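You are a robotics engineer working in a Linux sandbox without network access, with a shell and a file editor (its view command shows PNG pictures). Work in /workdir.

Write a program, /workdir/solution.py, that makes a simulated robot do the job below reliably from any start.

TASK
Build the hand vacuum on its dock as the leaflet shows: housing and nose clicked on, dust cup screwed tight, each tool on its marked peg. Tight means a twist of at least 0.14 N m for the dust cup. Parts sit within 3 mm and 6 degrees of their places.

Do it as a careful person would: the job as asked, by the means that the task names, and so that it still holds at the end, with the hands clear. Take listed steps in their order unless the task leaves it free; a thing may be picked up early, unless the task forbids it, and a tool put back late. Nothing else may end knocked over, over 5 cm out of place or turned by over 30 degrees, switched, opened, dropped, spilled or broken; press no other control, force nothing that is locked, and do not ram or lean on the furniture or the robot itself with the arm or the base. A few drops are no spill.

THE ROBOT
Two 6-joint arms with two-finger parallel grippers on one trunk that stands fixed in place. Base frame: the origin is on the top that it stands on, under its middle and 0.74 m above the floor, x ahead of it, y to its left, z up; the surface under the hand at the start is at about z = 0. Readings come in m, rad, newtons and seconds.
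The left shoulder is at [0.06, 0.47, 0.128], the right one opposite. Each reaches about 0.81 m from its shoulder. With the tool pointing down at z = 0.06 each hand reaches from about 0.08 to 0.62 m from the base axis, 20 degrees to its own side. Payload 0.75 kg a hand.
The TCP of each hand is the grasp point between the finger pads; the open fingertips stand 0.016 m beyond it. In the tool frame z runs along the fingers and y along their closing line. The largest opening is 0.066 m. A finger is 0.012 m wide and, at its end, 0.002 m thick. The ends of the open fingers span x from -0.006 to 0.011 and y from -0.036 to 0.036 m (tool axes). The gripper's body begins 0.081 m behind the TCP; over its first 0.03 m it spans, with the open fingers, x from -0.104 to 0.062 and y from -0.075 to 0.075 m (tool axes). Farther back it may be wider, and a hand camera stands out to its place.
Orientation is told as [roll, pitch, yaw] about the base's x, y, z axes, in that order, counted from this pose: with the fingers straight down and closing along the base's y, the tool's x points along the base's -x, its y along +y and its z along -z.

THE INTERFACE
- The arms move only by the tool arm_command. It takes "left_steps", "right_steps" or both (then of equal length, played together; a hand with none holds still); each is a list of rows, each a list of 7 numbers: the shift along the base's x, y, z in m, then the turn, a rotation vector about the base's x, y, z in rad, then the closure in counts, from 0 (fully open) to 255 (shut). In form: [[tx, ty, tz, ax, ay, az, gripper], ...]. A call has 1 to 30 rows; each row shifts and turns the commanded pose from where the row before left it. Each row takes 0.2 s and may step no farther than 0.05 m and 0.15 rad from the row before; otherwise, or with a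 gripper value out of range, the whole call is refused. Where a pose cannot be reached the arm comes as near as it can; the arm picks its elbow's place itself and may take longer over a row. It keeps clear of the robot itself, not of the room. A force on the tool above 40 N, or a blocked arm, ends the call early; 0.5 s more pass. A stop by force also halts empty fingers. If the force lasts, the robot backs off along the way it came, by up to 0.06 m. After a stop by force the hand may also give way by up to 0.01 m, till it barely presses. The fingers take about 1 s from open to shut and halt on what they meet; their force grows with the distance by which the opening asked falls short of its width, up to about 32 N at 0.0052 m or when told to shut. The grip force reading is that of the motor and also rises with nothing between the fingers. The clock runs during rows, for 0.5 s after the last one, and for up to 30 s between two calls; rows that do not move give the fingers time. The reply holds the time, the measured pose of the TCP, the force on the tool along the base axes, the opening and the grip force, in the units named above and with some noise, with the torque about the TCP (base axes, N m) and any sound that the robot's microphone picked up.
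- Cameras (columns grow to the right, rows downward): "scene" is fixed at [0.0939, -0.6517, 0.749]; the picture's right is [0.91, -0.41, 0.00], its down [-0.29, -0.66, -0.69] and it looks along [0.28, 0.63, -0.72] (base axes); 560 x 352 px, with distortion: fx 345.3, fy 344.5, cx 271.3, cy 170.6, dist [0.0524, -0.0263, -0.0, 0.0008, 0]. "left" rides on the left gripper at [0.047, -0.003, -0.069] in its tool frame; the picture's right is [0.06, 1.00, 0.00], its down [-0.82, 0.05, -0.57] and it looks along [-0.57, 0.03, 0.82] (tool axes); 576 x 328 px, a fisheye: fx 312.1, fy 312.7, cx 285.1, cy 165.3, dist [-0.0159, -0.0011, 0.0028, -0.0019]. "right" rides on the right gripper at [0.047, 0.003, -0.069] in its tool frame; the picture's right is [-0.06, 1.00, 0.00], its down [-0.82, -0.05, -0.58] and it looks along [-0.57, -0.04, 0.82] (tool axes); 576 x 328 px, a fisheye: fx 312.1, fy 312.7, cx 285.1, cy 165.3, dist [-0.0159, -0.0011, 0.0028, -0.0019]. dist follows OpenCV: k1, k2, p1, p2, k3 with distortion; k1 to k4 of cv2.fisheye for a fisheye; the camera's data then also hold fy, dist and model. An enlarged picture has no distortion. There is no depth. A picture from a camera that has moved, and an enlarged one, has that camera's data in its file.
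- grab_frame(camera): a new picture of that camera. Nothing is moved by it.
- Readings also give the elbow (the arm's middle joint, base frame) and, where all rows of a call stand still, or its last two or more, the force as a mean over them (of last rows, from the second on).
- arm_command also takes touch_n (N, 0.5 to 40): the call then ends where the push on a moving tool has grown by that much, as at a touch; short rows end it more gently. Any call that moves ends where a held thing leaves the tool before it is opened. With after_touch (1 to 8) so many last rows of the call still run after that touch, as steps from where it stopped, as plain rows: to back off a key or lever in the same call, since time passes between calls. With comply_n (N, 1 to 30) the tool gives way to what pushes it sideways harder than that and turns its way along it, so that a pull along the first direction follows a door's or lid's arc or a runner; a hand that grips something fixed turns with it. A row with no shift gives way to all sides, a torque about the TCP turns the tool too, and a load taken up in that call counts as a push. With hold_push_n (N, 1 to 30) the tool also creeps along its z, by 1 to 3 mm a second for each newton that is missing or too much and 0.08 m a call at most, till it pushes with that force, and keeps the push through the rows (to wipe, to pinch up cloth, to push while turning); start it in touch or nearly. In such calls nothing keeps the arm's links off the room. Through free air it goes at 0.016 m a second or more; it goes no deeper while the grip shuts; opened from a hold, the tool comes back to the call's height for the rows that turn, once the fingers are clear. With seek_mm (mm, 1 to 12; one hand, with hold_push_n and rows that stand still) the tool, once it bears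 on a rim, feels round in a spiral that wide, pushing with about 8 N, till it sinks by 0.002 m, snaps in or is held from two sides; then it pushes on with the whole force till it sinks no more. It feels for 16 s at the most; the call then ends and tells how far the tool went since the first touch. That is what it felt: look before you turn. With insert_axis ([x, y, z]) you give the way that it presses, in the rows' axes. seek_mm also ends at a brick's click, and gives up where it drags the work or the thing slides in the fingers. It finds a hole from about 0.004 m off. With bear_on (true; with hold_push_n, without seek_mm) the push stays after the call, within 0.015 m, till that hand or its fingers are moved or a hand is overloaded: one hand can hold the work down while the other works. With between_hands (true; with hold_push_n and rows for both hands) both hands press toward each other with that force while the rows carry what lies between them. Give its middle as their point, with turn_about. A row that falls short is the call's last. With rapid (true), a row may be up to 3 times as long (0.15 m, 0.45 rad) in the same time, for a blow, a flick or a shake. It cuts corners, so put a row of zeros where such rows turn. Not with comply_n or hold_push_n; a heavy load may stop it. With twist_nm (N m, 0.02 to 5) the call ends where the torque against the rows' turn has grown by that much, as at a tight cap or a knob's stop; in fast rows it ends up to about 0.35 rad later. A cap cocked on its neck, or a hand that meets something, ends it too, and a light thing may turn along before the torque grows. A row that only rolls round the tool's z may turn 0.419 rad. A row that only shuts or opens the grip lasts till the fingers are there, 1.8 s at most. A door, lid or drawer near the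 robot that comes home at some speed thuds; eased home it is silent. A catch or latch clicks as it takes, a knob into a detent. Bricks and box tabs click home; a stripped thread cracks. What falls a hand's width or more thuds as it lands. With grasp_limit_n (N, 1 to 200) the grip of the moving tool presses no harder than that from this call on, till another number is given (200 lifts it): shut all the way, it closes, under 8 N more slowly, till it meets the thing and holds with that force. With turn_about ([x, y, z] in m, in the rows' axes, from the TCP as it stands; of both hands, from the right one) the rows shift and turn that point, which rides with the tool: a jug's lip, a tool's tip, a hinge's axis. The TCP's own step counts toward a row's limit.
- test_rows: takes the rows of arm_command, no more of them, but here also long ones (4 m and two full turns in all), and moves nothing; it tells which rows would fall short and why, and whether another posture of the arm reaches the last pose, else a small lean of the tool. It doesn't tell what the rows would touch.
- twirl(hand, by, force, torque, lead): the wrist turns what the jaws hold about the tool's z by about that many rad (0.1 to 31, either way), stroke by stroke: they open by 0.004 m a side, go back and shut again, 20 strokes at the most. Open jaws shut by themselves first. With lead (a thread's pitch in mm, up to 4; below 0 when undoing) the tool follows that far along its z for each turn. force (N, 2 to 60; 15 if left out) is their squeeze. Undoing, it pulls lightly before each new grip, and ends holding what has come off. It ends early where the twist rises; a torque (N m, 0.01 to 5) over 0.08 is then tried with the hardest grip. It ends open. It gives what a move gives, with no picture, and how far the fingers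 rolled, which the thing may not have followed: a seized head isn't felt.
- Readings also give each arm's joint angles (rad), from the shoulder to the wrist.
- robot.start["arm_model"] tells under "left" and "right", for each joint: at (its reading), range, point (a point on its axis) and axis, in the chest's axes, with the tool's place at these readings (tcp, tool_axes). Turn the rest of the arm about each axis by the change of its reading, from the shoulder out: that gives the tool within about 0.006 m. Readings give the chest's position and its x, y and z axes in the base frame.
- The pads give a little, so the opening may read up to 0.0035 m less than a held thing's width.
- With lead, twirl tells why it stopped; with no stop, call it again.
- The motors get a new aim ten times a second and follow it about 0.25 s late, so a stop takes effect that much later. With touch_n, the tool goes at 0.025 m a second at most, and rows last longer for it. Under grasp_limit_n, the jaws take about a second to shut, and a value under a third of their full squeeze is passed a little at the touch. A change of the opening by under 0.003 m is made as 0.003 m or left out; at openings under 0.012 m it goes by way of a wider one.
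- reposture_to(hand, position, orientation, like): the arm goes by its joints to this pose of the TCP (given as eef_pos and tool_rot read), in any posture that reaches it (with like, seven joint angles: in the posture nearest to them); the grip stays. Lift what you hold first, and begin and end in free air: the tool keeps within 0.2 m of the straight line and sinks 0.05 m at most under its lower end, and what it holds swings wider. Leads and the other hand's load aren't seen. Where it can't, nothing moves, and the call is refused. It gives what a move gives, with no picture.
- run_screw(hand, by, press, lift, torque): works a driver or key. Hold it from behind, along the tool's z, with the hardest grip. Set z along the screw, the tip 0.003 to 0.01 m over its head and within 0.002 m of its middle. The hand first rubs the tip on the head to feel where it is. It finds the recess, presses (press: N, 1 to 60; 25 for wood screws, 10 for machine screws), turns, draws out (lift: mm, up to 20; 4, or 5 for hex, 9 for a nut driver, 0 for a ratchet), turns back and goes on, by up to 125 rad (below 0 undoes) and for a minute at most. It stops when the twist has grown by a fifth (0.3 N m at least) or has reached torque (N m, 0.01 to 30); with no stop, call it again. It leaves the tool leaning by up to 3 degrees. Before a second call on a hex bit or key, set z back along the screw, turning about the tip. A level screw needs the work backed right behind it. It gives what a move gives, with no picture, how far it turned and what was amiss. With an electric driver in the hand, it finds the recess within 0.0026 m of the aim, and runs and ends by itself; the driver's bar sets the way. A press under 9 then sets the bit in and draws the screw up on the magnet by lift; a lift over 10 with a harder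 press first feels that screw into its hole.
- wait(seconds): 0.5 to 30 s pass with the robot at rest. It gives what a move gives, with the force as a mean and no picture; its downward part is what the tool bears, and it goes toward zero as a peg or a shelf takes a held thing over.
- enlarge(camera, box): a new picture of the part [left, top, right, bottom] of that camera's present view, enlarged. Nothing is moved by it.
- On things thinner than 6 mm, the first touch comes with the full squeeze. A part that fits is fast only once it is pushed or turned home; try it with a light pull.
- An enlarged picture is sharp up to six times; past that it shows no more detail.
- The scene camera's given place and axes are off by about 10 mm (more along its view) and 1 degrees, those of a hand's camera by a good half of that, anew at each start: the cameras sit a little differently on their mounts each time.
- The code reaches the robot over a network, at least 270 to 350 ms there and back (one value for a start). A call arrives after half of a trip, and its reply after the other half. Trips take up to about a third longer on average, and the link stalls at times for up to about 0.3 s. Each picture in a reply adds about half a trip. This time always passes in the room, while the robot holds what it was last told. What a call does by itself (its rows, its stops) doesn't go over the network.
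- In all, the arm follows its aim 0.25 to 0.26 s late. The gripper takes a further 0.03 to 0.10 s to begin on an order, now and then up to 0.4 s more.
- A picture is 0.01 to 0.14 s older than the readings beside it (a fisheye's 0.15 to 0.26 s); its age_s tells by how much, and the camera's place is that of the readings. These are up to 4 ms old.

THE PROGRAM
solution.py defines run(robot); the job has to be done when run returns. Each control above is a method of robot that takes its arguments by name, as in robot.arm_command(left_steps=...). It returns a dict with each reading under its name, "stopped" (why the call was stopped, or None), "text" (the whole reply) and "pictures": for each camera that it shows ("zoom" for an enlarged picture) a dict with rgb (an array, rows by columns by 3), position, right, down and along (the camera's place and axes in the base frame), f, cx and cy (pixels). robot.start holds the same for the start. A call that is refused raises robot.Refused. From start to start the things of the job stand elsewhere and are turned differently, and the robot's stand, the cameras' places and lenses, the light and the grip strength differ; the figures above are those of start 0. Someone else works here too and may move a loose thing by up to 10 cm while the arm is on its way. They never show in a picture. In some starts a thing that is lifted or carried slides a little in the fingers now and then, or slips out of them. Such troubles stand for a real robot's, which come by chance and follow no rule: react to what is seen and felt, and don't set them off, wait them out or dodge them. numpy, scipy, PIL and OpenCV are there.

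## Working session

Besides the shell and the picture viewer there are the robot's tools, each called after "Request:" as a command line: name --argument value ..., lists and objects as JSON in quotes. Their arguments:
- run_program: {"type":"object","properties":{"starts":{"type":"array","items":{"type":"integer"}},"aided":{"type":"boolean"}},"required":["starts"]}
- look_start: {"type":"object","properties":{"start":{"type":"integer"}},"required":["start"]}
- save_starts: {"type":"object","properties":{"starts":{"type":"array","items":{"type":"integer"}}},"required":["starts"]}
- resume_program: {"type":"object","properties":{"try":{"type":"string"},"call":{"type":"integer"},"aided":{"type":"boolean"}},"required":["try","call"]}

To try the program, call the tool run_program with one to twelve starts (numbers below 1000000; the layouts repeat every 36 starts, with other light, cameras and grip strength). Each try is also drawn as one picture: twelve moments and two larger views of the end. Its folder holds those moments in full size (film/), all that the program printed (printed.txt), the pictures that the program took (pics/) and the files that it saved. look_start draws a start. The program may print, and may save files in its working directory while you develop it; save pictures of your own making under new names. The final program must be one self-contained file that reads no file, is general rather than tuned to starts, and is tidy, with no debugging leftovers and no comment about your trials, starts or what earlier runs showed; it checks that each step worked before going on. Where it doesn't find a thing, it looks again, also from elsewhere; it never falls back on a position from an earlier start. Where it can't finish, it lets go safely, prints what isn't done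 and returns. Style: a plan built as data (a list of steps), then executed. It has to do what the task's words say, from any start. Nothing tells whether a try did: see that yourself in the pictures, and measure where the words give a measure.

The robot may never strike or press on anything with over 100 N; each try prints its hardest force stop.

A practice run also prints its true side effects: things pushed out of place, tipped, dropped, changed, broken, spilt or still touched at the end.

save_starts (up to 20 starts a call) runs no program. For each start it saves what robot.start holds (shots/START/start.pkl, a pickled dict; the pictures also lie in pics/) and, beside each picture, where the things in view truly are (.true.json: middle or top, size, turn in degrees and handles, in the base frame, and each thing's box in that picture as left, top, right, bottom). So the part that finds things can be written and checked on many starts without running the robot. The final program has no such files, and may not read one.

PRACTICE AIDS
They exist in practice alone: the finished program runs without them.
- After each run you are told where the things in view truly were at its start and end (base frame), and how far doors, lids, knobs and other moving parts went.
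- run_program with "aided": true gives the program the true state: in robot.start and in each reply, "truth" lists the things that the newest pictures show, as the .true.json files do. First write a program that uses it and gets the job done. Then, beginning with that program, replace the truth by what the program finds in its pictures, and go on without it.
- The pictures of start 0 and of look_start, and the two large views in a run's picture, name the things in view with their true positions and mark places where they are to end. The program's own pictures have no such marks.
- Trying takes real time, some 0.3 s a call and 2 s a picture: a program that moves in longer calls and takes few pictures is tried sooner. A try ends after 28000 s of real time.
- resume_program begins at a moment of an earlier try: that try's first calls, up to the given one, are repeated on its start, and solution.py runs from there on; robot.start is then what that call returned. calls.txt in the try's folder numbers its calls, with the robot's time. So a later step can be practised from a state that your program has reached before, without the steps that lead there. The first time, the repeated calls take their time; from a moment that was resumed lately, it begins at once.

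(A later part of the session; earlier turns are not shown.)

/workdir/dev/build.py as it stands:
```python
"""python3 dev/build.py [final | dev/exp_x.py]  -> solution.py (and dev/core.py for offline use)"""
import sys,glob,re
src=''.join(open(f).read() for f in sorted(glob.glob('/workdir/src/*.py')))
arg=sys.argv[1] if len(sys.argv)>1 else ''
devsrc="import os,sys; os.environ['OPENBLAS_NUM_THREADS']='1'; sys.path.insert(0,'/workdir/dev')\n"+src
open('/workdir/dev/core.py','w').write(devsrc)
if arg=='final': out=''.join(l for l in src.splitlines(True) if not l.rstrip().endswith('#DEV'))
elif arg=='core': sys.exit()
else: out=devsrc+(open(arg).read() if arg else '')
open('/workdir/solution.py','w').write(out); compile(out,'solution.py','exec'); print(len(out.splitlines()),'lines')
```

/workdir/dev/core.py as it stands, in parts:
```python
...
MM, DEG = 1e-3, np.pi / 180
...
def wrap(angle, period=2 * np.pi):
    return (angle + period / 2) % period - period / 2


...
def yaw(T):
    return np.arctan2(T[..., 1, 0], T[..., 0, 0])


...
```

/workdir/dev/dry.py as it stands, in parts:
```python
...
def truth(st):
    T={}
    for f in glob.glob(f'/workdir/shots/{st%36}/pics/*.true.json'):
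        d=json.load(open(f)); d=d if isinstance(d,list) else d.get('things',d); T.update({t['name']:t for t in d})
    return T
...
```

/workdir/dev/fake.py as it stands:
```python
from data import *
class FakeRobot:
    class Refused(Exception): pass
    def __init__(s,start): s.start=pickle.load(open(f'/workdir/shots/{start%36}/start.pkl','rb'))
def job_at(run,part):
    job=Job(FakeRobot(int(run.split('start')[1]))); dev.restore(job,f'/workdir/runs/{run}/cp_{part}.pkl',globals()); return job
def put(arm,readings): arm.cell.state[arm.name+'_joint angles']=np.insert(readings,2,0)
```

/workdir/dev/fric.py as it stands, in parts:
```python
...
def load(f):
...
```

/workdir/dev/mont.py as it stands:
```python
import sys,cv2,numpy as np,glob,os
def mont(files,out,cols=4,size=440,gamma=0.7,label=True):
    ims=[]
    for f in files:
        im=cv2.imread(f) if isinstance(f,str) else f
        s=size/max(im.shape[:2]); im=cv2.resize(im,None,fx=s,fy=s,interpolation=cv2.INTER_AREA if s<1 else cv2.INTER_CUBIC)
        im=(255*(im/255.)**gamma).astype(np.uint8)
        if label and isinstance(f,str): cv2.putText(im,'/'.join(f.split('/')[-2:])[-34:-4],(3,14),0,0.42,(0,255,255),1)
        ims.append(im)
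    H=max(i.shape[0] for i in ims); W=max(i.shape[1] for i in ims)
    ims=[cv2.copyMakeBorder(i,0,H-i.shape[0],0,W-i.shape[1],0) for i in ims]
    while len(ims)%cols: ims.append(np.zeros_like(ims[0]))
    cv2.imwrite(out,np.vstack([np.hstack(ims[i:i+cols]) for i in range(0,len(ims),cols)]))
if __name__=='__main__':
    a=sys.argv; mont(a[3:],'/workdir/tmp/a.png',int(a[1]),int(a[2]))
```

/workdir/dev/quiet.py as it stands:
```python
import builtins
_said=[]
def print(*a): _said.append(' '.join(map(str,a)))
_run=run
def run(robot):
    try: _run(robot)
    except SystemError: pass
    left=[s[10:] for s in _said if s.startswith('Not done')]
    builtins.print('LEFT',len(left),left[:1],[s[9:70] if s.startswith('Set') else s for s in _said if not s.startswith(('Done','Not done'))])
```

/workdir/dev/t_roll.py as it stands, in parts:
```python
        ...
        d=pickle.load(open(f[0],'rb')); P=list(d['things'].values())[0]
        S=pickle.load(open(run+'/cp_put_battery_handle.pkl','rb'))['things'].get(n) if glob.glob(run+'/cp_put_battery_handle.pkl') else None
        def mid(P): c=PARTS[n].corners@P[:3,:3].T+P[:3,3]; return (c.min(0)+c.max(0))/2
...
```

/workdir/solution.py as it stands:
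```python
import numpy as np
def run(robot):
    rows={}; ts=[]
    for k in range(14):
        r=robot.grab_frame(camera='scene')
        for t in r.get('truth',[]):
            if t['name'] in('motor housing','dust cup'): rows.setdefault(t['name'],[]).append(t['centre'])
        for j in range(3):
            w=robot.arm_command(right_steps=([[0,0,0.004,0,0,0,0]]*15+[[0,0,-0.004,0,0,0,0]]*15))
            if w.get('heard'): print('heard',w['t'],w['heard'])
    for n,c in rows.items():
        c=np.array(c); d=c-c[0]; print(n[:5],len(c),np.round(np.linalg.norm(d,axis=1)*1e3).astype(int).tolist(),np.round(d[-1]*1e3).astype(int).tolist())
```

Request:
run_program --starts '[5,27,31,26]' --aided true

```text
start 5: the program ran to its end; ended at 63 s after 56 calls; force stops 0; side effects: none; picture: runs/019_start5/film.png
truly, at the start (base frame, m): charging dock middle [0.377, -0.008, 0.029], turned -89.0 degrees; battery handle middle [0.117, 0.322, 0.025], turned 89.0 degrees; fan motor middle [0.243, 0.361, 0.032], turned -126.0 degrees; foam filter middle [0.435, 0.21, 0.023], turned -61.0 degrees; pleated filter middle [0.316, 0.399, 0.03], turned -80.0 degrees; mesh shroud middle [0.124, -0.086, 0.021], turned 89.0 degrees; slot nozzle middle [0.464, -0.068, 0.055], turned -30.0 degrees; dusting brush middle [0.34, -0.179, 0.038], turned -142.0 degrees; wide nozzle middle [0.466, -0.271, 0.041], turned -69.0 degrees; motor housing middle [0.417, 0.455, 0.037], turned 153.0 degrees; dust cup middle [0.245, -0.274, 0.037], turned -115.0 degrees; nose cone middle [0.396, -0.283, 0.03], turned -175.0 degrees; hand vacuum board middle [0.335, 0.07, 0.006], turned -90.0 degrees; hand vacuum leaflet middle [0.61, 0.086, 0.133], turned -89.0 degrees
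truly, at the end (base frame, m): charging dock middle [0.377, -0.008, 0.029], turned -89.0 degrees; battery handle middle [0.117, 0.322, 0.025], turned 89.0 degrees; fan motor middle [0.243, 0.361, 0.032], turned -126.0 degrees; foam filter middle [0.435, 0.21, 0.023], turned -61.0 degrees; pleated filter middle [0.316, 0.399, 0.03], turned -80.0 degrees; mesh shroud middle [0.124, -0.086, 0.021], turned 89.0 degrees; slot nozzle middle [0.464, -0.068, 0.055], turned -30.0 degrees; dusting brush middle [0.34, -0.179, 0.038], turned -142.0 degrees; wide nozzle middle [0.466, -0.271, 0.041], turned -69.0 degrees; motor housing middle [0.417, 0.455, 0.037], turned 153.0 degrees; dust cup middle [0.245, -0.274, 0.037], turned -115.0 degrees; nose cone middle [0.396, -0.283, 0.03], turned -175.0 degrees; hand vacuum board middle [0.335, 0.07, 0.006], turned -90.0 degrees; hand vacuum leaflet middle [0.61, 0.086, 0.133], turned -89.0 degrees
motor 14 [0, 0, 0, 0, 0, 0, 0, 0, 0, 0, 0, 0, 0, 0] [0, 0, 0]
dust  14 [0, 0, 0, 0, 0, 0, 0, 0, 0, 0, 0, 0, 0, 0] [0, 0, 0]

start 27: the program ran to its end; ended at 62 s after 56 calls; force stops 0; side effects: none; picture: runs/019_start27/film.png
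truly, at the start (base frame, m): charging dock middle [0.329, 0.019, 0.029], turned -176.0 degrees; battery handle middle [0.276, 0.26, 0.047], turned -52.0 degrees; fan motor middle [0.255, 0.387, 0.032], turned 165.0 degrees; foam filter middle [0.375, 0.227, 0.023], turned 96.0 degrees; pleated filter middle [0.285, 0.19, 0.03], turned -175.0 degrees; mesh shroud middle [0.262, -0.287, 0.038], turned -78.0 degrees; slot nozzle middle [0.434, -0.081, 0.055], turned -128.0 degrees; dusting brush middle [0.321, -0.19, 0.038], turned 36.0 degrees; wide nozzle middle [0.432, -0.383, 0.012], turned 108.0 degrees; motor housing middle [0.337, 0.452, 0.037], turned -147.0 degrees; dust cup middle [0.212, -0.173, 0.037], turned -178.0 degrees; nose cone middle [0.404, -0.164, 0.03], turned -129.0 degrees; hand vacuum board middle [0.335, 0.07, 0.006], turned -90.0 degrees; hand vacuum leaflet middle [0.614, 0.08, 0.133], turned -90.0 degrees
truly, at the end (base frame, m): charging dock middle [0.329, 0.019, 0.029], turned -176.0 degrees; battery handle middle [0.276, 0.26, 0.047], turned -52.0 degrees; fan motor middle [0.255, 0.387, 0.032], turned 165.0 degrees; foam filter middle [0.375, 0.227, 0.023], turned 96.0 degrees; pleated filter middle [0.285, 0.19, 0.03], turned -175.0 degrees; mesh shroud middle [0.262, -0.287, 0.038], turned -78.0 degrees; slot nozzle middle [0.434, -0.081, 0.055], turned -128.0 degrees; dusting brush middle [0.321, -0.19, 0.038], turned 36.0 degrees; wide nozzle middle [0.432, -0.383, 0.012], turned 108.0 degrees; motor housing middle [0.337, 0.452, 0.037], turned -147.0 degrees; dust cup middle [0.212, -0.173, 0.037], turned -178.0 degrees; nose cone middle [0.404, -0.164, 0.03], turned -129.0 degrees; hand vacuum board middle [0.335, 0.07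, 0.006], turned -90.0 degrees
motor 14 [0, 0, 0, 0, 0, 0, 0, 0, 0, 0, 0, 0, 0, 0] [0, 0, 0]
dust  14 [0, 0, 0, 0, 0, 0, 0, 0, 0, 0, 0, 0, 0, 0] [0, 0, 0]

start 31: the program ran to its end; ended at 61 s after 56 calls; force stops 0; side effects: none; picture: runs/019_start31/film.png
truly, at the start (base frame, m): charging dock middle [0.371, -0.056, 0.029], turned 2.0 degrees; battery handle middle [0.186, 0.285, 0.047], turned 4.0 degrees; fan motor middle [0.131, 0.071, 0.019], turned 71.0 degrees; foam filter middle [0.379, 0.131, 0.023], turned 48.0 degrees; pleated filter middle [0.428, 0.202, 0.03], turned 54.0 degrees; mesh shroud middle [0.258, -0.404, 0.038], turned -82.0 degrees; slot nozzle middle [0.433, -0.19, 0.055], turned 3.0 degrees; dusting brush middle [0.381, -0.418, 0.038], turned -29.0 degrees; wide nozzle middle [0.527, -0.355, 0.012], turned -10.0 degrees; motor housing middle [0.359, 0.354, 0.037], turned 154.0 degrees; dust cup middle [0.185, -0.274, 0.037], turned 152.0 degrees; nose cone middle [0.29, -0.237, 0.03], turned -116.0 degrees; hand vacuum board middle [0.335, -0.03, 0.006], turned -90.0 degrees; hand vacuum leaflet middle [0.605, -0.03, 0.133], turned -90.0 degrees
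truly, at the end (base frame, m): charging dock middle [0.371, -0.056, 0.029], turned 2.0 degrees; battery handle middle [0.186, 0.285, 0.047], turned 4.0 degrees; fan motor middle [0.131, 0.071, 0.019], turned 71.0 degrees; foam filter middle [0.379, 0.131, 0.023], turned 48.0 degrees; pleated filter middle [0.428, 0.202, 0.03], turned 54.0 degrees; mesh shroud middle [0.258, -0.404, 0.038], turned -82.0 degrees; slot nozzle middle [0.433, -0.19, 0.055], turned 3.0 degrees; dusting brush middle [0.381, -0.418, 0.038], turned -29.0 degrees; wide nozzle middle [0.527, -0.355, 0.012], turned -10.0 degrees; motor housing middle [0.359, 0.354, 0.037], turned 154.0 degrees; dust cup middle [0.185, -0.274, 0.037], turned 152.0 degrees; nose cone middle [0.29, -0.237, 0.03], turned -116.0 degrees; hand vacuum board middle [0.335, -0.03, 0.006], turned -90.0 degrees; hand vacuum leaflet middle [0.605, -0.03, 0.133], turned -90.0 degrees
motor 14 [0, 0, 0, 0, 0, 0, 0, 0, 0, 0, 0, 0, 0, 0] [0, 0, 0]
dust  14 [0, 0, 0, 0, 0, 0, 0, 0, 0, 0, 0, 0, 0, 0] [0, 0, 0]

start 26: the program ran to its end; ended at 296 s after 56 calls; force stops 0; side effects: none; picture: runs/019_start26/film.png
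truly, at the start (base frame, m): charging dock middle [0.315, -0.03, 0.029], turned -90.0 degrees; battery handle middle [0.218, 0.31, 0.047], turned -140.0 degrees; fan motor middle [0.152, 0.21, 0.024], turned 102.0 degrees; foam filter middle [0.405, -0.111, 0.023], turned -37.0 degrees; pleated filter middle [0.376, 0.4, 0.015], turned 2.0 degrees; mesh shroud middle [0.233, -0.196, 0.038], turned -8.0 degrees; slot nozzle middle [0.444, -0.194, 0.055], turned -170.0 degrees; dusting brush middle [0.405, -0.297, 0.038], turned 158.0 degrees; wide nozzle middle [0.422, -0.411, 0.041], turned 174.0 degrees; motor housing middle [0.468, 0.217, 0.037], turned 50.0 degrees; dust cup middle [0.177, -0.314, 0.037], turned 147.0 degrees; nose cone middle [0.325, -0.254, 0.03], turned -90.0 degrees; hand vacuum board middle [0.335, -0.03, 0.006], turned -90.0 degrees; hand vacuum leaflet middle [0.605, -0.03, 0.133], turned -90.0 degrees
truly, at the end (base frame, m): charging dock middle [0.315, -0.03, 0.029], turned -90.0 degrees; battery handle middle [0.218, 0.31, 0.047], turned -140.0 degrees; fan motor middle [0.152, 0.21, 0.024], turned 102.0 degrees; foam filter middle [0.405, -0.111, 0.023], turned -37.0 degrees; pleated filter middle [0.376, 0.4, 0.015], turned 2.0 degrees; mesh shroud middle [0.233, -0.196, 0.038], turned -8.0 degrees; slot nozzle middle [0.444, -0.194, 0.055], turned -170.0 degrees; dusting brush middle [0.405, -0.297, 0.038], turned 158.0 degrees; wide nozzle middle [0.422, -0.411, 0.041], turned 174.0 degrees; motor housing middle [0.468, 0.217, 0.037], turned 50.0 degrees; dust cup middle [0.177, -0.314, 0.037], turned 147.0 degrees; nose cone middle [0.325, -0.254, 0.03], turned -90.0 degrees; hand vacuum board middle [0.335, -0.03, 0.006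], turned -90.0 degrees; hand vacuum leaflet middle [0.605, -0.03, 0.133], turned -90.0 degrees
motor 14 [0, 0, 0, 0, 0, 0, 0, 0, 0, 0, 0, 0, 0, 0] [0, 0, 0]
dust  14 [0, 0, 0, 0, 0, 0, 0, 0, 0, 0, 0, 0, 0, 0] [0, 0, 0]
```

```bash
cd /workdir; cat > dev/exp_b.py <<'EOF'

dev.most = 0; dev.stop_at=('put','fan motor')
_call=dev.call; _last={}
def _spy(cell,control,arguments,reply):
    _call(cell,control,arguments,reply)
    if control=='arm_command' and (dev.n>50 or dev.n%6==0):
        for t in cell.robot.grab_frame(camera='scene').get('truth',[]):
            if t['centre']!=_last.get(t['name']):
                if t['name'] in _last: log('   MOVED',t['name'],_last[t['name']],t['centre'])
                _last[t['name']]=t['centre']
dev.call=_spy
exec(open('/workdir/dev/quiet.py').read())
EOF
python3 dev/build.py dev/exp_b.py
```

```text
2267 lines
```

Request:
run_program --starts '[5,27,31]' --aided true

```text
start 5: the program ran to its end; ended at 261 s after 144 calls; force stops 0; side effects: vac sleeve on the floor; picture: runs/020_start5/film.png
truly, at the start (base frame, m): charging dock middle [0.377, -0.008, 0.029], turned -89.0 degrees; battery handle middle [0.117, 0.322, 0.025], turned 89.0 degrees; fan motor middle [0.243, 0.361, 0.032], turned -126.0 degrees; foam filter middle [0.435, 0.21, 0.023], turned -61.0 degrees; pleated filter middle [0.316, 0.399, 0.03], turned -80.0 degrees; mesh shroud middle [0.124, -0.086, 0.021], turned 89.0 degrees; slot nozzle middle [0.464, -0.068, 0.055], turned -30.0 degrees; dusting brush middle [0.34, -0.179, 0.038], turned -142.0 degrees; wide nozzle middle [0.466, -0.271, 0.041], turned -69.0 degrees; motor housing middle [0.417, 0.455, 0.037], turned 153.0 degrees; dust cup middle [0.245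, -0.274, 0.037], turned -115.0 degrees; nose cone middle [0.396, -0.283, 0.03], turned -175.0 degrees; hand vacuum board middle [0.335, 0.07, 0.006], turned -90.0 degrees; hand vacuum leaflet middle [0.61, 0.086, 0.133], turned -89.0 degrees
truly, at the end (base frame, m): charging dock middle [0.377, -0.008, 0.029], turned -89.0 degrees; battery handle middle [0.377, 0.057, 0.063], turned -162.0 degrees; fan motor middle [0.243, 0.361, 0.032], turned -126.0 degrees; foam filter middle [0.435, 0.21, 0.023], turned -61.0 degrees; pleated filter middle [0.316, 0.399, 0.03], turned -80.0 degrees; mesh shroud middle [0.124, -0.086, 0.021], turned 89.0 degrees; slot nozzle middle [0.464, -0.068, 0.055], turned -30.0 degrees; dusting brush middle [0.34, -0.179, 0.038], turned -142.0 degrees; wide nozzle middle [0.466, -0.271, 0.041], turned -69.0 degrees; motor housing middle [-0.577, 1.57, -0.715], turned 26.0 degrees; dust cup middle [0.237, -0.275, 0.037], turned -178.0 degrees; nose cone middle [0.396, -0.283, 0.03], turned -175.0 degrees
LEFT 14 ['put the fan motor on the battery handle'] []

start 27: the program ran to its end; ended at 199 s after 109 calls; force stops 0; side effects: none; picture: runs/020_start27/film.png
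truly, at the start (base frame, m): charging dock middle [0.329, 0.019, 0.029], turned -176.0 degrees; battery handle middle [0.276, 0.26, 0.047], turned -52.0 degrees; fan motor middle [0.255, 0.387, 0.032], turned 165.0 degrees; foam filter middle [0.375, 0.227, 0.023], turned 96.0 degrees; pleated filter middle [0.285, 0.19, 0.03], turned -175.0 degrees; mesh shroud middle [0.262, -0.287, 0.038], turned -78.0 degrees; slot nozzle middle [0.434, -0.081, 0.055], turned -128.0 degrees; dusting brush middle [0.321, -0.19, 0.038], turned 36.0 degrees; wide nozzle middle [0.432, -0.383, 0.012], turned 108.0 degrees; motor housing middle [0.337, 0.452, 0.037], turned -147.0 degrees; dust cup middle [0.212, -0.173, 0.037], turned -178.0 degrees; nose cone middle [0.404, -0.164, 0.03], turned -129.0 degrees; hand vacuum board middle [0.335, 0.07, 0.006], turned -90.0 degrees; hand vacuum leaflet middle [0.614, 0.08, 0.133], turned -90.0 degrees
truly, at the end (base frame, m): charging dock middle [0.329, 0.019, 0.029], turned -177.0 degrees; battery handle middle [0.394, 0.023, 0.063], turned -7.0 degrees; fan motor middle [0.255, 0.387, 0.032], turned 165.0 degrees; foam filter middle [0.375, 0.227, 0.023], turned 96.0 degrees; pleated filter middle [0.285, 0.19, 0.03], turned -175.0 degrees; mesh shroud middle [0.262, -0.287, 0.038], turned -78.0 degrees; slot nozzle middle [0.434, -0.081, 0.055], turned -128.0 degrees; dusting brush middle [0.321, -0.19, 0.038], turned 36.0 degrees; wide nozzle middle [0.432, -0.383, 0.012], turned 108.0 degrees; motor housing middle [0.34, 0.449, 0.037], turned -50.0 degrees; dust cup middle [0.212, -0.181, 0.037], turned -89.0 degrees; nose cone middle [0.404, -0.164, 0.03], turned -129.0 degrees
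LEFT 14 ['put the fan motor on the battery handle'] []

start 31: the program ran to its end; ended at 200 s after 109 calls; force stops 0; side effects: none; picture: runs/020_start31/film.png
truly, at the start (base frame, m): charging dock middle [0.371, -0.056, 0.029], turned 2.0 degrees; battery handle middle [0.186, 0.285, 0.047], turned 4.0 degrees; fan motor middle [0.131, 0.071, 0.019], turned 71.0 degrees; foam filter middle [0.379, 0.131, 0.023], turned 48.0 degrees; pleated filter middle [0.428, 0.202, 0.03], turned 54.0 degrees; mesh shroud middle [0.258, -0.404, 0.038], turned -82.0 degrees; slot nozzle middle [0.433, -0.19, 0.055], turned 3.0 degrees; dusting brush middle [0.381, -0.418, 0.038], turned -29.0 degrees; wide nozzle middle [0.527, -0.355, 0.012], turned -10.0 degrees; motor housing middle [0.359, 0.354, 0.037], turned 154.0 degrees; dust cup middle [0.185, -0.274, 0.037], turned 152.0 degrees; nose cone middle [0.29, -0.237, 0.03], turned -116.0 degrees; hand vacuum board middle [0.335, -0.03, 0.006], turned -90.0 degrees; hand vacuum leaflet middle [0.605, -0.03, 0.133], turned -90.0 degrees
truly, at the end (base frame, m): charging dock middle [0.371, -0.056, 0.029], turned 2.0 degrees; battery handle middle [0.306, -0.059, 0.063], turned -77.0 degrees; fan motor middle [0.131, 0.071, 0.019], turned 71.0 degrees; foam filter middle [0.379, 0.131, 0.023], turned 48.0 degrees; pleated filter middle [0.428, 0.202, 0.03], turned 54.0 degrees; mesh shroud middle [0.258, -0.404, 0.038], turned -82.0 degrees; slot nozzle middle [0.433, -0.19, 0.055], turned 3.0 degrees; dusting brush middle [0.381, -0.418, 0.038], turned -29.0 degrees; wide nozzle middle [0.527, -0.355, 0.012], turned -10.0 degrees; motor housing middle [0.354, 0.348, 0.037],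 turned -132.0 degrees; dust cup middle [0.19, -0.274, 0.037], turned 5.0 degrees; nose cone middle [0.29, -0.237, 0.03], turned -116.0 degrees
LEFT 14 ['put the fan motor on the battery handle'] []
```

```bash
cd /workdir; for s in 5 27 31; do echo == $s; grep "MOVED\|!!\|reach\|shut\|settle" runs/020_start$s/log.txt | grep -v "MOVED battery" | cut -c1-140 | head -16; done
```

```text
== 5
  61   154   74 reach battery handle left score 0.6 share 0.35 [ 0.5 -0.9 -1.5  0.   0.2 -0.1]
  63   160   74      settle [ 1.7 -1.9  1.7 -0.6 -0.8  0.2]
  64   162   74      settle [ 0.8 -0.6  0.2 -0.  -0.2  0.1]
  65   164   74   shut 0.049 for 0.05 32.8
  72   182   75    MOVED slot nozzle [0.464, -0.068, 0.055] [0.464, -0.068, 0.054]
  72   182   75    MOVED motor housing [0.417, 0.455, 0.037] [0.245, 0.808, -0.301]
  72   182   75    MOVED dust cup [0.245, -0.274, 0.037] [0.237, -0.275, 0.037]
  73   184   75   !! arm_command None {'heard': 'thud, thud, thud, thud'}
  73   184   75    MOVED slot nozzle [0.464, -0.068, 0.054] [0.464, -0.068, 0.055]
  73   184   75    MOVED motor housing [0.245, 0.808, -0.301] [-0.526, 1.595, -0.715]
  74   186   75    MOVED motor housing [-0.526, 1.595, -0.715] [-0.577, 1.57, -0.715]
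  82   206   77 reach battery handle left score 0.48 share 0.58 [ 0.9  0.   0.3 -0.3  0.2 -0.3]
  84   212   77      settle [-0.4  0.4  1.  -0.2 -0.1  0.1]
  85   215   77   shut 0.049 for 0.05 33.4
  96   244   79    MOVED slot nozzle [0.464, -0.068, 0.055] [0.464, -0.068, 0.054]
  98   247   79    MOVED slot nozzle [0.464, -0.068, 0.054] [0.464, -0.068, 0.055]
== 27
  61   147   62 reach battery handle left score 0.44 share 0.75 [-0.6  0.3 -0.4 -0.1 -0.3  0. ]
  63   153   62      settle [ 1.5  0.1  1.2 -0.  -0.4  0. ]
  64   155   62      settle [-0.2  0.3  1.6  0.   0.2  0.1]
  65   157   62      settle [-0.3  0.   2.3 -0.   0.3 -0.1]
  66   159   62    MOVED motor housing [0.337, 0.452, 0.037] [0.341, 0.446, 0.037]
  66   159   62    MOVED dust cup [0.212, -0.173, 0.037] [0.212, -0.177, 0.037]
  66   159   62   shut 0.0492 for 0.05 32.9
  67   162   62    MOVED dust cup [0.212, -0.177, 0.037] [0.212, -0.181, 0.037]
  76   183   65    MOVED motor housing [0.341, 0.446, 0.037] [0.34, 0.449, 0.037]
== 31
  61   147   64 reach battery handle left score 0.48 share 0.32 [-0.9 -0.8 -0.2  0.   0.1 -0. ]
  63   152   64      settle [ 0.1 -1.   1.9 -0.3  0.   0.2]
  64   154   64      settle [-0.9  1.   2.   0.1  0.2  0.6]
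  65   157   64      settle [ 0.5 -1.6  2.  -0.4 -0.  -0. ]
  66   159   64    MOVED slot nozzle [0.433, -0.19, 0.055] [0.433, -0.19, 0.054]
  66   159   64    MOVED motor housing [0.359, 0.354, 0.037] [0.354, 0.348, 0.037]
  66   159   64   shut 0.049 for 0.05 23.5
  67   162   64    MOVED slot nozzle [0.433, -0.19, 0.054] [0.433, -0.19, 0.055]
  67   162   64    MOVED dust cup [0.185, -0.274, 0.037] [0.19, -0.274, 0.037]
  76   183   67    MOVED slot nozzle [0.433, -0.19, 0.055] [0.433, -0.19, 0.054]
  77   185   67    MOVED slot nozzle [0.433, -0.19, 0.054] [0.433, -0.19, 0.055]
```

```bash
cd /workdir
for s in 73 74 76 79 81 84 86; do echo == $s; grep -v "follow\|kept\|checkpoint\|  spot\|stops so far" runs/017_start$s/log.txt | awk '/===== put the slot/{f=1} /===== put the dusting/{f=0} f' | grep "plan\|error\|sink\|short\|in hand" | cut -c16-130 | sed 's/  */ /g' | head -14; done
```

```text
== 73
 plan 0.03 right tilt 45 direct
 in hand 0.56 moved [-1.2 0. -2.6 -1.8 -0.3 1.7] width 0.0236
 in hand 0.44 moved [-0.6 -0.2 0.4 -0.2 -0.5 -0.4] width 0.0236
 error [-0.3 -1.6 28.7] lean 0.1 yaw 0.8
 sink 19.5 off [ 0.3 -0.7 21.3 0.1 -0.2 0.9] [-0.03 0.19 0.75 -0.02 0.05 0. ]
 sink 8.3 off [ 0.3 -0.2 9.7 0.2 -0.2 0.9] [ 0.54 0.35 0.65 -0.02 0.05 -0.01]
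 sink -3.0 off [ 0.6 -0.4 -0.5 0.2 -0.3 0.8] [ 0.06 -0.41 2.52 -0.08 0.05 0.06]
 short -0.5 
 error [ 1.3 -0.4 -0.3] lean 0.1 yaw -2.4
== 74
 plan 0.5 right tilt 60 direct
 in hand 0.61 moved [-0.1 -0. 0.1 0.8 -1.2 0.3] width 0.0245
 in hand 0.58 moved [-0.1 0. 0.1 0.1 -0.3 0.1] width 0.0245
 error [ 0.4 -2. 32. ] lean 0.1 yaw -0.5
 sink 19.5 off [-0.8 -1.4 21.4 -0.2 0.2 -0. ] [ 0.19 0.17 0.88 -0.01 -0.02 -0.02]
 sink 8.3 off [ 0.1 -0.5 10.6 -0.3 0.6 0.2] [-0.27 0.04 0.59 0. 0.04 0.01]
 sink -3.0 off [ 0.7 -1.5 -0.1 -0.1 0. 0.6] [-0.35 0.72 1.65 -0.04 0.01 0.01]
 short -0.1 
 error [ 0.8 -0.3 0.1] lean 0.3 yaw 1.2
== 76
 plan 0.08 right tilt 45 direct
 in hand 0.56 moved [ 0.3 -0.1 0.6 0.7 0.2 -0.1] width 0.0247
 in hand 0.5 moved [-0.1 0.1 1.1 -0.2 -0.1 -0.2] width 0.0247
 error [ 0. -2.4 28. ] lean 0.3 yaw -1.5
 sink 19.5 off [-1.1 -0.3 18.1 0.2 -0.1 -0.9] [ 0.15 0.62 0.57 0.04 0.01 -0.06]
 sink 8.3 off [-0.2 -0.8 8.3 0.1 -0.4 -0.9] [0.1 1.09 0.91 0.05 0.04 0.03]
 sink -3.0 off [ 0.5 0.6 1.2 0.4 -0.8 -1.1] [-1.63 -1.14 4.73 -0.11 0.12 0. ]
 short 1.2 
 error [0.7 0.2 0.1] lean 0.4 yaw -4.3
== 79
 plan 0.54 right tilt 45 direct
 in hand 0.5 moved [-0.7 0.3 0.1 1.2 -1.3 0.6] width 0.0244
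 in hand 0.44 moved [ 0. -0.1 -0. 0.2 0.2 0.4] width 0.0244
 error [-0.8 1. 29.9] lean 1.2 yaw -2.0
 sink 19.5 off [ 1.4 0.8 17. -0.8 0.1 0. ] [ 0.78 3.51 -0.93 -0.02 -0.02 -0.02]
 sink 8.3 off [ 0.5 0.7 12.7 -0.3 0. -0.2] [-1.03 -0.92 2.21 -0.11 0.03 -0.03]
 sink -3.0 off [-0.2 0.6 0.4 -0.6 -0. -0.3] [-2.15 -1.5 4.78 -0.1 0.07 -0.06]
 short 0.4 
 error [0.2 0. 0.1] lean 0.3 yaw -0.5
== 81
 plan 0.31 right tilt 45 direct
 in hand 0.59 moved [ 1.7 -0. -0.3 0.8 -0.8 0.6] width 0.0244
 in hand 0.49 moved [ 0.3 -0.1 0. -0.7 -0.7 -0.5] width 0.0244
 error [-1.2 -1.8 28. ] lean 0.3 yaw 1.7
 sink 19.5 off [ 0.2 -0.7 19.7 -0.4 -0.3 1.3] [-1.21 -3.77 -0.18 -0.01 0.02 -0.02]
 sink 8.3 off [-0.1 -1.4 6.8 -0.7 -0.3 0.6] [-0.25 -0.91 0.29 0. 0. 0.01]
 sink -3.0 off [ 0.5 0.1 -0.1 -0.1 -0.6 0.1] [-0.01 0.69 2.69 -0.03 0.08 0.05]
 short -0.1 
 error [0.2 0.4 0.1] lean 0.0 yaw 1.6
== 84
 plan 0.2 left tilt 60 direct
 in hand 0.61 moved [-4.1 -0.3 -3.3 0.1 -0.7 -0.4] width 0.0247
 in hand 0.61 moved [ 0.2 0. -0.1 -0.2 -0. -0. ] width 0.0247
 error [ 4.3 -3.7 31.7] lean 0.1 yaw -0.0
 in hand 0.61 moved [-0. 0. 0. 0. -0.1 0. ] width 0.0247
 error [ 0.5 -0.9 25. ] lean 0.5 yaw -0.5
 sink 19.5 off [ 0.8 -2. 20.9 -0. 0.3 -0.6] [-0.19 -0.14 0.42 0.05 0.02 0.03]
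 sink 8.3 off [-0.8 0.9 4.2 0.9 0.4 0.3] [ 0.37 1.69 0.39 -0.02 0. 0.01]
 sink -3.0 off [ 0.5 -0.4 0.1 -0.1 -0.3 -0. ] [-1.5 1.02 2.16 0.1 0.03 0.02]
 short 0.1 
 error [ 0.5 -0.2 0.1] lean 0.8 yaw 0.4
== 86
 plan 0.08 left tilt 45 direct
 in hand 0.55 moved [-1.4 -0.1 -0.7 -0.4 -0.7 -0.2] width 0.0248
 in hand 0.5 moved [ 0.1 -0.1 0. 0.6 -0.2 0.9] width 0.0248
 error [-1.7 -1. 26.5] lean 1.6 yaw -1.6
 sink 19.5 off [ 1.1 -2. 21.4 -0.3 -0.2 -0.2] [ 0.54 0.2 0.82 0.03 0.03 -0.03]
 sink 8.3 off [ 0.9 -1.6 7.9 -0.2 -0.1 -0.5] [ 0.16 -0.47 1.11 0.03 -0.05 0. ]
 sink -3.0 off [ 1. -2.1 1.1 -0.3 -0.5 -0.6] [-3.73 4.32 7.21 0.14 -0.02 0.02]
 short 1.1 
 error [-0.2 -0.1 0.2] lean 0.1 yaw -0.8
```

```bash
cd /workdir/dev; cat data.py | head -40; cat > t_yaw.py <<'EOF'
from dry import truth
from fake import *
import glob,re,importlib
for run in sorted(glob.glob('/workdir/runs/017_start*')):
    st=int(run.split('start')[1]); T=truth(st)
    for n in ('slot nozzle','wide nozzle'):
        o=[]
        for tag in ('look','take'):
            f=sorted(glob.glob(run+'/v*_%s_%s.pkl'%(tag,n.replace(' ','_'))))
            if not f or T[n].get('tilt'): continue
            d=pickle.load(open(f[0],'rb')); P=list(d['things'].values())[0]; D=pickle.load(open(run+'/cp_put_battery_handle.pkl','rb'))['things']['dock']
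            o.append('%s %.1f'%(tag,wrap(yaw(P)-yaw(D)-(T[n]['yaw']-T['charging dock']['yaw'])*DEG,np.pi)/DEG))
        print(run[-7:],n[:4],o,end=' ')
    print()
EOF
python3 t_yaw.py; cd ..; python3 dev/mont.py 4 330 $(ls runs/017_start79/*slot_nozzle.jpg | head -12)
```

```text
from core import *
import pickle,glob
from mont import mont
from hooks import overlay
dev.echo=True
def load_view(f,cal=None):
    d=pickle.load(open(f,'rb')); v=View.__new__(View); v.rgb=cv2.imdecode(d['png'],1); v.focal=d['f']; v.centre=d['c']; v.size=np.array(v.rgb.shape[1::-1]); v.fields={}; v.pose=d['pose']; v.d=d; v.name=f
    v.blockers=[Thing(n,Group([(fingers(w),pose()),(PALM,pose())]),T) for n,T,w in d['hands']]
    if cal:
        k=d['arm']=='right'; T=forward(1-2*k,d['readings']+cal['offsets'][k]); v.pose=T@cal['mounts'][k]; v.blockers[k].pose=T
    return v
def load_run(r,kind='raw',calibrated=True):
    cal=pickle.load(open(r+'/cal.pkl','rb')); return [load_view(f,cal if calibrated else None) for f in sorted(glob.glob(r+f'/v*_{kind}*.pkl'))],cal
RUNS=sorted(glob.glob('/workdir/runs/010_*'),key=lambda s:int(s.split('start')[1]))
start73 slot ['look -0.7', 'take -0.7'] start73 wide ['look -1.0', 'take -0.8'] 
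start74 slot ['look 1.6', 'take 3.8'] start74 wide [] 
start76 slot ['look -0.7', 'take -1.3'] start76 wide ['look 0.2', 'take 0.2'] 
start77 slot [] start77 wide [] 
start79 slot ['look 0.5', 'take -2.6'] start79 wide [] 
start81 slot ['look -1.0', 'take -0.5'] start81 wide ['look 0.6', 'take -0.4'] 
start84 slot ['look 0.8', 'take 2.1'] start84 wide [] 
start86 slot ['look -0.9', 'take -2.6'] start86 wide ['look -1.1', 'take -0.5'] 
```

View /workdir/tmp/a.png

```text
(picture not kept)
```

```bash
cd /workdir; cat src/c_vision.py
```

```text
# ---------------------------------------------------------------- pictures

WELL_MET, MET = 0.36, 0.24  # share of a thing's edges that a picture shows: beyond doubt, and enough


class View:
    """An enlarged picture of a hand camera, with the pose that it was taken from."""

    def __init__(self, picture, arm):
        self.rgb, self.focal = picture['rgb'], picture['f']
        self.centre = np.array([picture['cx'], picture['cy']])
        self.size = np.array(self.rgb.shape[1::-1])
        self.arm, self.readings, self.pose = arm, arm.readings, arm.pose @ arm.mount
        self.blockers = [hand.outline() for hand in arm.cell.arms]
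        self.fields = {}

    def recalibrate(self):
        """Takes over what has been learnt about the arm since the picture was taken."""
        tool = forward(self.arm.side, self.readings + self.arm.offsets)
        self.pose, self.blockers[self.arm.cell.arms.index(self.arm)].pose = tool @ self.arm.mount, tool

    @property
    def eye(self):
        return self.pose[:3, 3]

    @property
    def lens(self):
        return np.c_[np.diag([self.focal] * 3)[:, :2], np.r_[self.centre, 1]] @ self.pose[:3, :3].T

    def project(self, points):
        v = local(self.pose, points)
        return self.centre + self.focal * v[..., :2] / np.maximum(v[..., 2:], MM)

    def on_level(self, pixels, z):
        rays = np.c_[(pixels - self.centre) / self.focal, np.ones(len(pixels))] @ self.pose[:3, :3].T
        return self.eye + rays * (z - self.eye[2]) / np.minimum(rays[:, 2:], -1e-3)

    def shows(self, points, others=()):
        pixels = self.project(points)
        seen = ((pixels > 3) & (pixels < self.size - 4)).all(1)
        seen[seen] = ~hidden(points[seen], self.eye, (*self.blockers, *others))
        return seen

    @cached_property
    def raw(self):
        """Edge directions as doubled-angle vectors, as long as the edges are strong."""
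        image = cv2.GaussianBlur(np.log(self.rgb.astype(np.float32) + 25), (0, 0), 1.0)
        gx, gy = (cv2.Sobel(image, -1, *order, scale=1 / 8) for order in ((1, 0), (0, 1)))
        total = np.ones((1, 3), np.float32)
        return cv2.GaussianBlur(np.dstack([cv2.transform(gx * gx - gy * gy, total),
                                           cv2.transform(2 * gx * gy, total)]), (0, 0), 0.7)

    @cached_property
    def grain(self):
        return float(2.5 * np.sqrt(np.median(norm(self.raw[::4, ::4]))) + 0.004)

    def field(self, blur):
        """The edge directions, all of about one length, and blurred."""
        raw = self.raw
        field = raw / (np.hypot(raw[..., 0], raw[..., 1]) + self.grain ** 2)[..., None]
        return cv2.GaussianBlur(field, (0, 0), blur) * (1 + blur / 3) if blur else field

    def lines(self, blur, masked=False):
        """The field, packed. If masked, without the hands and with their mask for a third layer."""
        if (blur, masked) not in self.fields:
            field = self.field(blur)
            if masked:
                field = np.dstack([field, np.ones_like(self.unhidden)]) * self.unhidden[..., None]
            self.fields[blur, masked] = packed(field)
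        return self.fields[blur, masked]

    def open_ground(self, things):
        """A mask of the pixels that show neither a hand nor one of the things."""
        columns, rows = self.size // 6
        pixels = (grid(range(rows), range(columns))[:, ::-1] + 0.5) * self.size / (columns, rows)
        seen = self.shows(self.on_level(np.clip(pixels, 4, self.size - 5), -6 * MM), things)
        mask = cv2.erode(seen.reshape(rows, columns).astype(np.float32), np.ones((3, 3)))
        return cv2.resize(mask, tuple(self.size))

    @cached_property
    def unhidden(self):
        return self.open_ground(())

    @cached_property
    def tones(self):
        """What each pixel says for (1) or against (-1) each paint, at half size and packed."""
        image = cv2.GaussianBlur(np.log(self.rgb.astype(np.float32) + 8), (0, 0), 1.0)[::2, ::2]
        board = grid(np.arange(0.2, 0.48, 0.015), np.arange(-0.36, 0.37, 0.015), [BOARD_TOP])
        board, mask = self.project(board[self.shows(board)]) / 2, self.unhidden[::2, ::2]
        grey = sample(image, board) if len(board) > 25 else image[mask > 0.5] - 0.18
        red, green, blue = np.moveaxis(image - np.median(grey, 0), -1, 0)
        edges = self.field(0)[::2, ::2]
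        rough = cv2.GaussianBlur(norm(edges), (0, 0), 2) - norm(cv2.GaussianBlur(edges, (0, 0), 2))
        rough *= np.clip(self.eye[2] / self.focal / (0.35 * MM), 1, 2.3)
        traits = (red + green + blue) / 3, red - green, green - blue, rough
        tones = np.array([np.min([np.clip(np.minimum(trait - low, high - trait) / soft, -1, 1)
                                  for trait, (low, high), soft in zip(traits, ranges, SOFTNESS)], 0)
                          for ranges in PAINTS.values()]) * mask
        tones[0] = np.minimum(tones[0], 0.15)
        return packed(tones)

    def trace(self, thing, others=(), spacing=5):
        """The thing's visible edges: points, pixels, normals in the picture, and weights."""
        pixel = norm(thing.centre - self.eye) / self.focal
        points, tangents = thing.shape.edges(local(thing.pose, self.eye), spacing * pixel)
        points, tangents = carry(thing.pose, points), tangents @ thing.pose[:3, :3].T
        seen = self.shows(points, [other for other in others if other.name != thing.name])
        points, tangents = points[seen], tangents[seen]
        pixels = self.project(points)
        runs = (self.project(points + 0.1 * pixel * tangents) - pixels) * 10
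        return points, pixels, unit(runs[:, ::-1] * (-1, 1)), np.minimum(norm(runs), 1)

    def match(self, pixels, normals, reach):
        """Offset and strength of the best edge across each pixel."""
        offsets = np.arange(-reach - 1, reach + 1.01, 0.5)
        raw = sample(self.raw, pixels[:, None] + offsets[:, None] * normals[:, None])
        across = np.sqrt(np.maximum((raw * doubled(normals)[:, None]).sum(2), 0))
        across = cv2.GaussianBlur(across, (5, 1), 1.0)
        aligned = np.minimum(across / (np.sqrt(norm(raw)) + 1e-9), 1) ** 6
        before, here, after = across[:, :-2], across[:, 1:-1], across[:, 2:]
        strength = ((here > before) & (here >= after)) * aligned[:, 1:-1] / (
            1 + (self.grain / (here + 1e-9)) ** 2)
        best = np.arange(len(pixels)), np.argmax(
            strength * np.exp(-0.5 * (offsets[1:-1] / (0.6 * reach)) ** 2), 1)
        bend = np.minimum(before[best] - 2 * here[best] + after[best], -1e-9)
        fine = np.clip(0.25 * (before[best] - after[best]) / bend, -0.25, 0.25)
        return offsets[1:-1][best[1]] + fine, strength[best]

    def gradient(self, points, normals):
        """How far each point's pixel goes along its normal for a shift of the point."""
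        v = local(self.pose, points)
        return (self.focal / v[:, 2:] * np.c_[normals, -(normals * v[:, :2]).sum(1) / v[:, 2]]
                @ self.pose[:3, :3].T)


def hidden(points, eye, things):
    behind, rays = np.zeros(len(points), bool), unit(points - eye)
    for thing in things:
        offset = thing.centre - eye
        test = ~behind & (norm(offset - rays * (rays @ offset)[:, None]) < thing.shape.radius)
        if test.any():
            behind[test] = thing.shape.hides(local(thing.pose, points[test]), local(thing.pose, eye))
    return behind


def packed(image):
    return np.clip(60 * image + 128.5, 0, 255).astype(np.uint8)


def unpacked(image, x=None, y=None):
    """The values of a packed image, or those at some pixels. They are 0 outside it."""
    if x is not None:
        image = cv2.remap(image, x, y, cv2.INTER_LINEAR, borderValue=(128, 128, 128))
    return (image - np.float32(128)) / 60


def sample(image, pixels):
    flat = pixels.reshape(-1, pixels.shape[-2], 2).astype(np.float32)
    return cv2.remap(image, flat, None, cv2.INTER_LINEAR).reshape(*pixels.shape[:-1], -1)


def doubled(normals):
    x, y = normals[..., 0], normals[..., 1]
    return np.stack([x * x - y * y, 2 * x * y], -1).astype(np.float32)


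def spread(across, up, tilt, spin):
    """How unsure a pose is, in millimetres and degrees."""
    return np.array([across * MM, across * MM, up * MM, tilt * DEG, tilt * DEG, spin * DEG]) + 1e-7


def agreement(view, thing, steps, others):
    """How well the picture's edges meet the thing's after each of these small steps."""
    points, _, normals, weights = view.trace(thing, others, spacing=10)
    if len(points) < 8:
        return np.zeros(len(steps))
    centre, lens = thing.centre, view.lens
    width = view.focal / norm(centre - view.eye) * steps[:, :2].std(0).max()
    blur = next((b for b in (8, 4, 2, 1) if b <= width / 3), 0)
    maps = np.dstack([lens @ turn(steps[:, 3:]), (centre - view.eye + steps[:, :3]) @ lens.T])
    arms = np.c_[points - centre, np.ones(len(points))].T.astype(np.float32)
    x, y, z = (maps[:, k].astype(np.float32) @ arms for k in range(3))
    found, wanted = unpacked(view.lines(blur), x / z, y / z), doubled(normals)
    agree = np.maximum(found[..., 0] * wanted[:, 0] + found[..., 1] * wanted[:, 1], 0)
    return (agree * np.sqrt(agree)) @ weights.astype(np.float32)


def search(views, thing, unsure, others=()):
    """Moves the thing to where its edges meet the pictures' best, by sampling ever closer."""
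    root = np.diag(unsure)
    for turn_number in range(4):
        steps = RANDOM.standard_normal((1200, 6)) @ root.T
        steps[0] = 0
        scores = sum(agreement(view, thing, steps, others) for view in views)
        if not scores.any():
            return
        best = steps[np.argsort(-scores)[:25]]
        thing.pose = nudged(thing.pose, best[:3 if turn_number else 1].mean(0), thing.centre)
        root = np.linalg.cholesky(0.5 * np.cov(best.T) + 0.12 * root @ root.T)


def fit(views, things, unsure, others=(), reaches=(6, 4, 3, 2, 1.5), priors=None):
    """Moves the things, and all views but the first, till the edges meet.

    Returns how well each thing's edges are met (0 to 1) in each view.
    """
    sigma = np.concatenate(list(unsure) + [spread(0, 0, 0, 0)]
                           + [spread(1.5, 1.5, 0.3, 0.3)] * (len(views) - 1))
    priors = [*(priors or [thing.pose for thing in things]), *(view.pose for view in views)]
    scores = np.zeros((len(things), len(views)))
    for reach in reaches:
        pivots = [thing.centre for thing in things] + [view.eye for view in views]
        blocks = {}
        for (k, thing), (i, view) in itertools.product(enumerate(things), enumerate(views)):
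            points, pixels, normals, weights = view.trace(thing, [*things, *others])
            if len(points) >= 8:
                slope, rows = view.gradient(points, normals), np.zeros((len(points), len(sigma)))
                for index, way in ((k, 1), (len(things) + i, -1)):
                    rows[:, 6 * index:6 * index + 6] = way * np.c_[
                        slope, np.cross(points - pivots[index], slope)]
                blocks[k, i] = (rows, *view.match(pixels, normals, reach), weights)
        if not blocks:
            break
        rows, offsets, strengths, weights = map(np.concatenate, zip(*blocks.values()))
        pull = np.concatenate([gap(prior, item.pose, local(item.pose, pivot)) for prior, item, pivot
                               in zip(priors, [*things, *views], pivots)])
        step = np.zeros(len(sigma))
        for _ in range(3):
            trust = 0.5 * weights * strengths / (1 + ((offsets - rows @ step) / (0.4 * reach)) ** 2)
            step = np.linalg.solve(rows.T @ (trust[:, None] * rows) + np.diag(sigma ** -2),
                                   rows.T @ (trust * offsets) + pull / sigma ** 2)
        for item, own, pivot in zip([*things, *views], step.reshape(-1, 6), pivots):
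            item.pose = nudged(item.pose, own, pivot)
        for key, (rows, offsets, strengths, weights) in blocks.items():
            met = strengths * np.exp(-0.5 * ((offsets - rows @ step) / 0.9) ** 2)
            scores[key] = met @ weights / (weights.sum() + 5)
    return scores


def locate(view, thing, unsure, others=(), scales=(1, 1, 2, 2, 3.5, 3.5)):
    """Finds a thing near where it is thought to be; returns how well its edges are met.

    As long as they are met badly, it searches again, wider by the given scales.
    """
    prior, best = thing.pose, 0
    for attempt, scale in enumerate(scales):
        trial = thing.at(prior)
        search([view], trial, scale * unsure, others)
        score = fit([view], [trial], [scale * unsure], others, priors=[prior])[0, 0]
        if score > best + 0.015 * scale:
            thing.pose, best = trial.pose, score
        if attempt and best > WELL_MET:
            break
    return best
```

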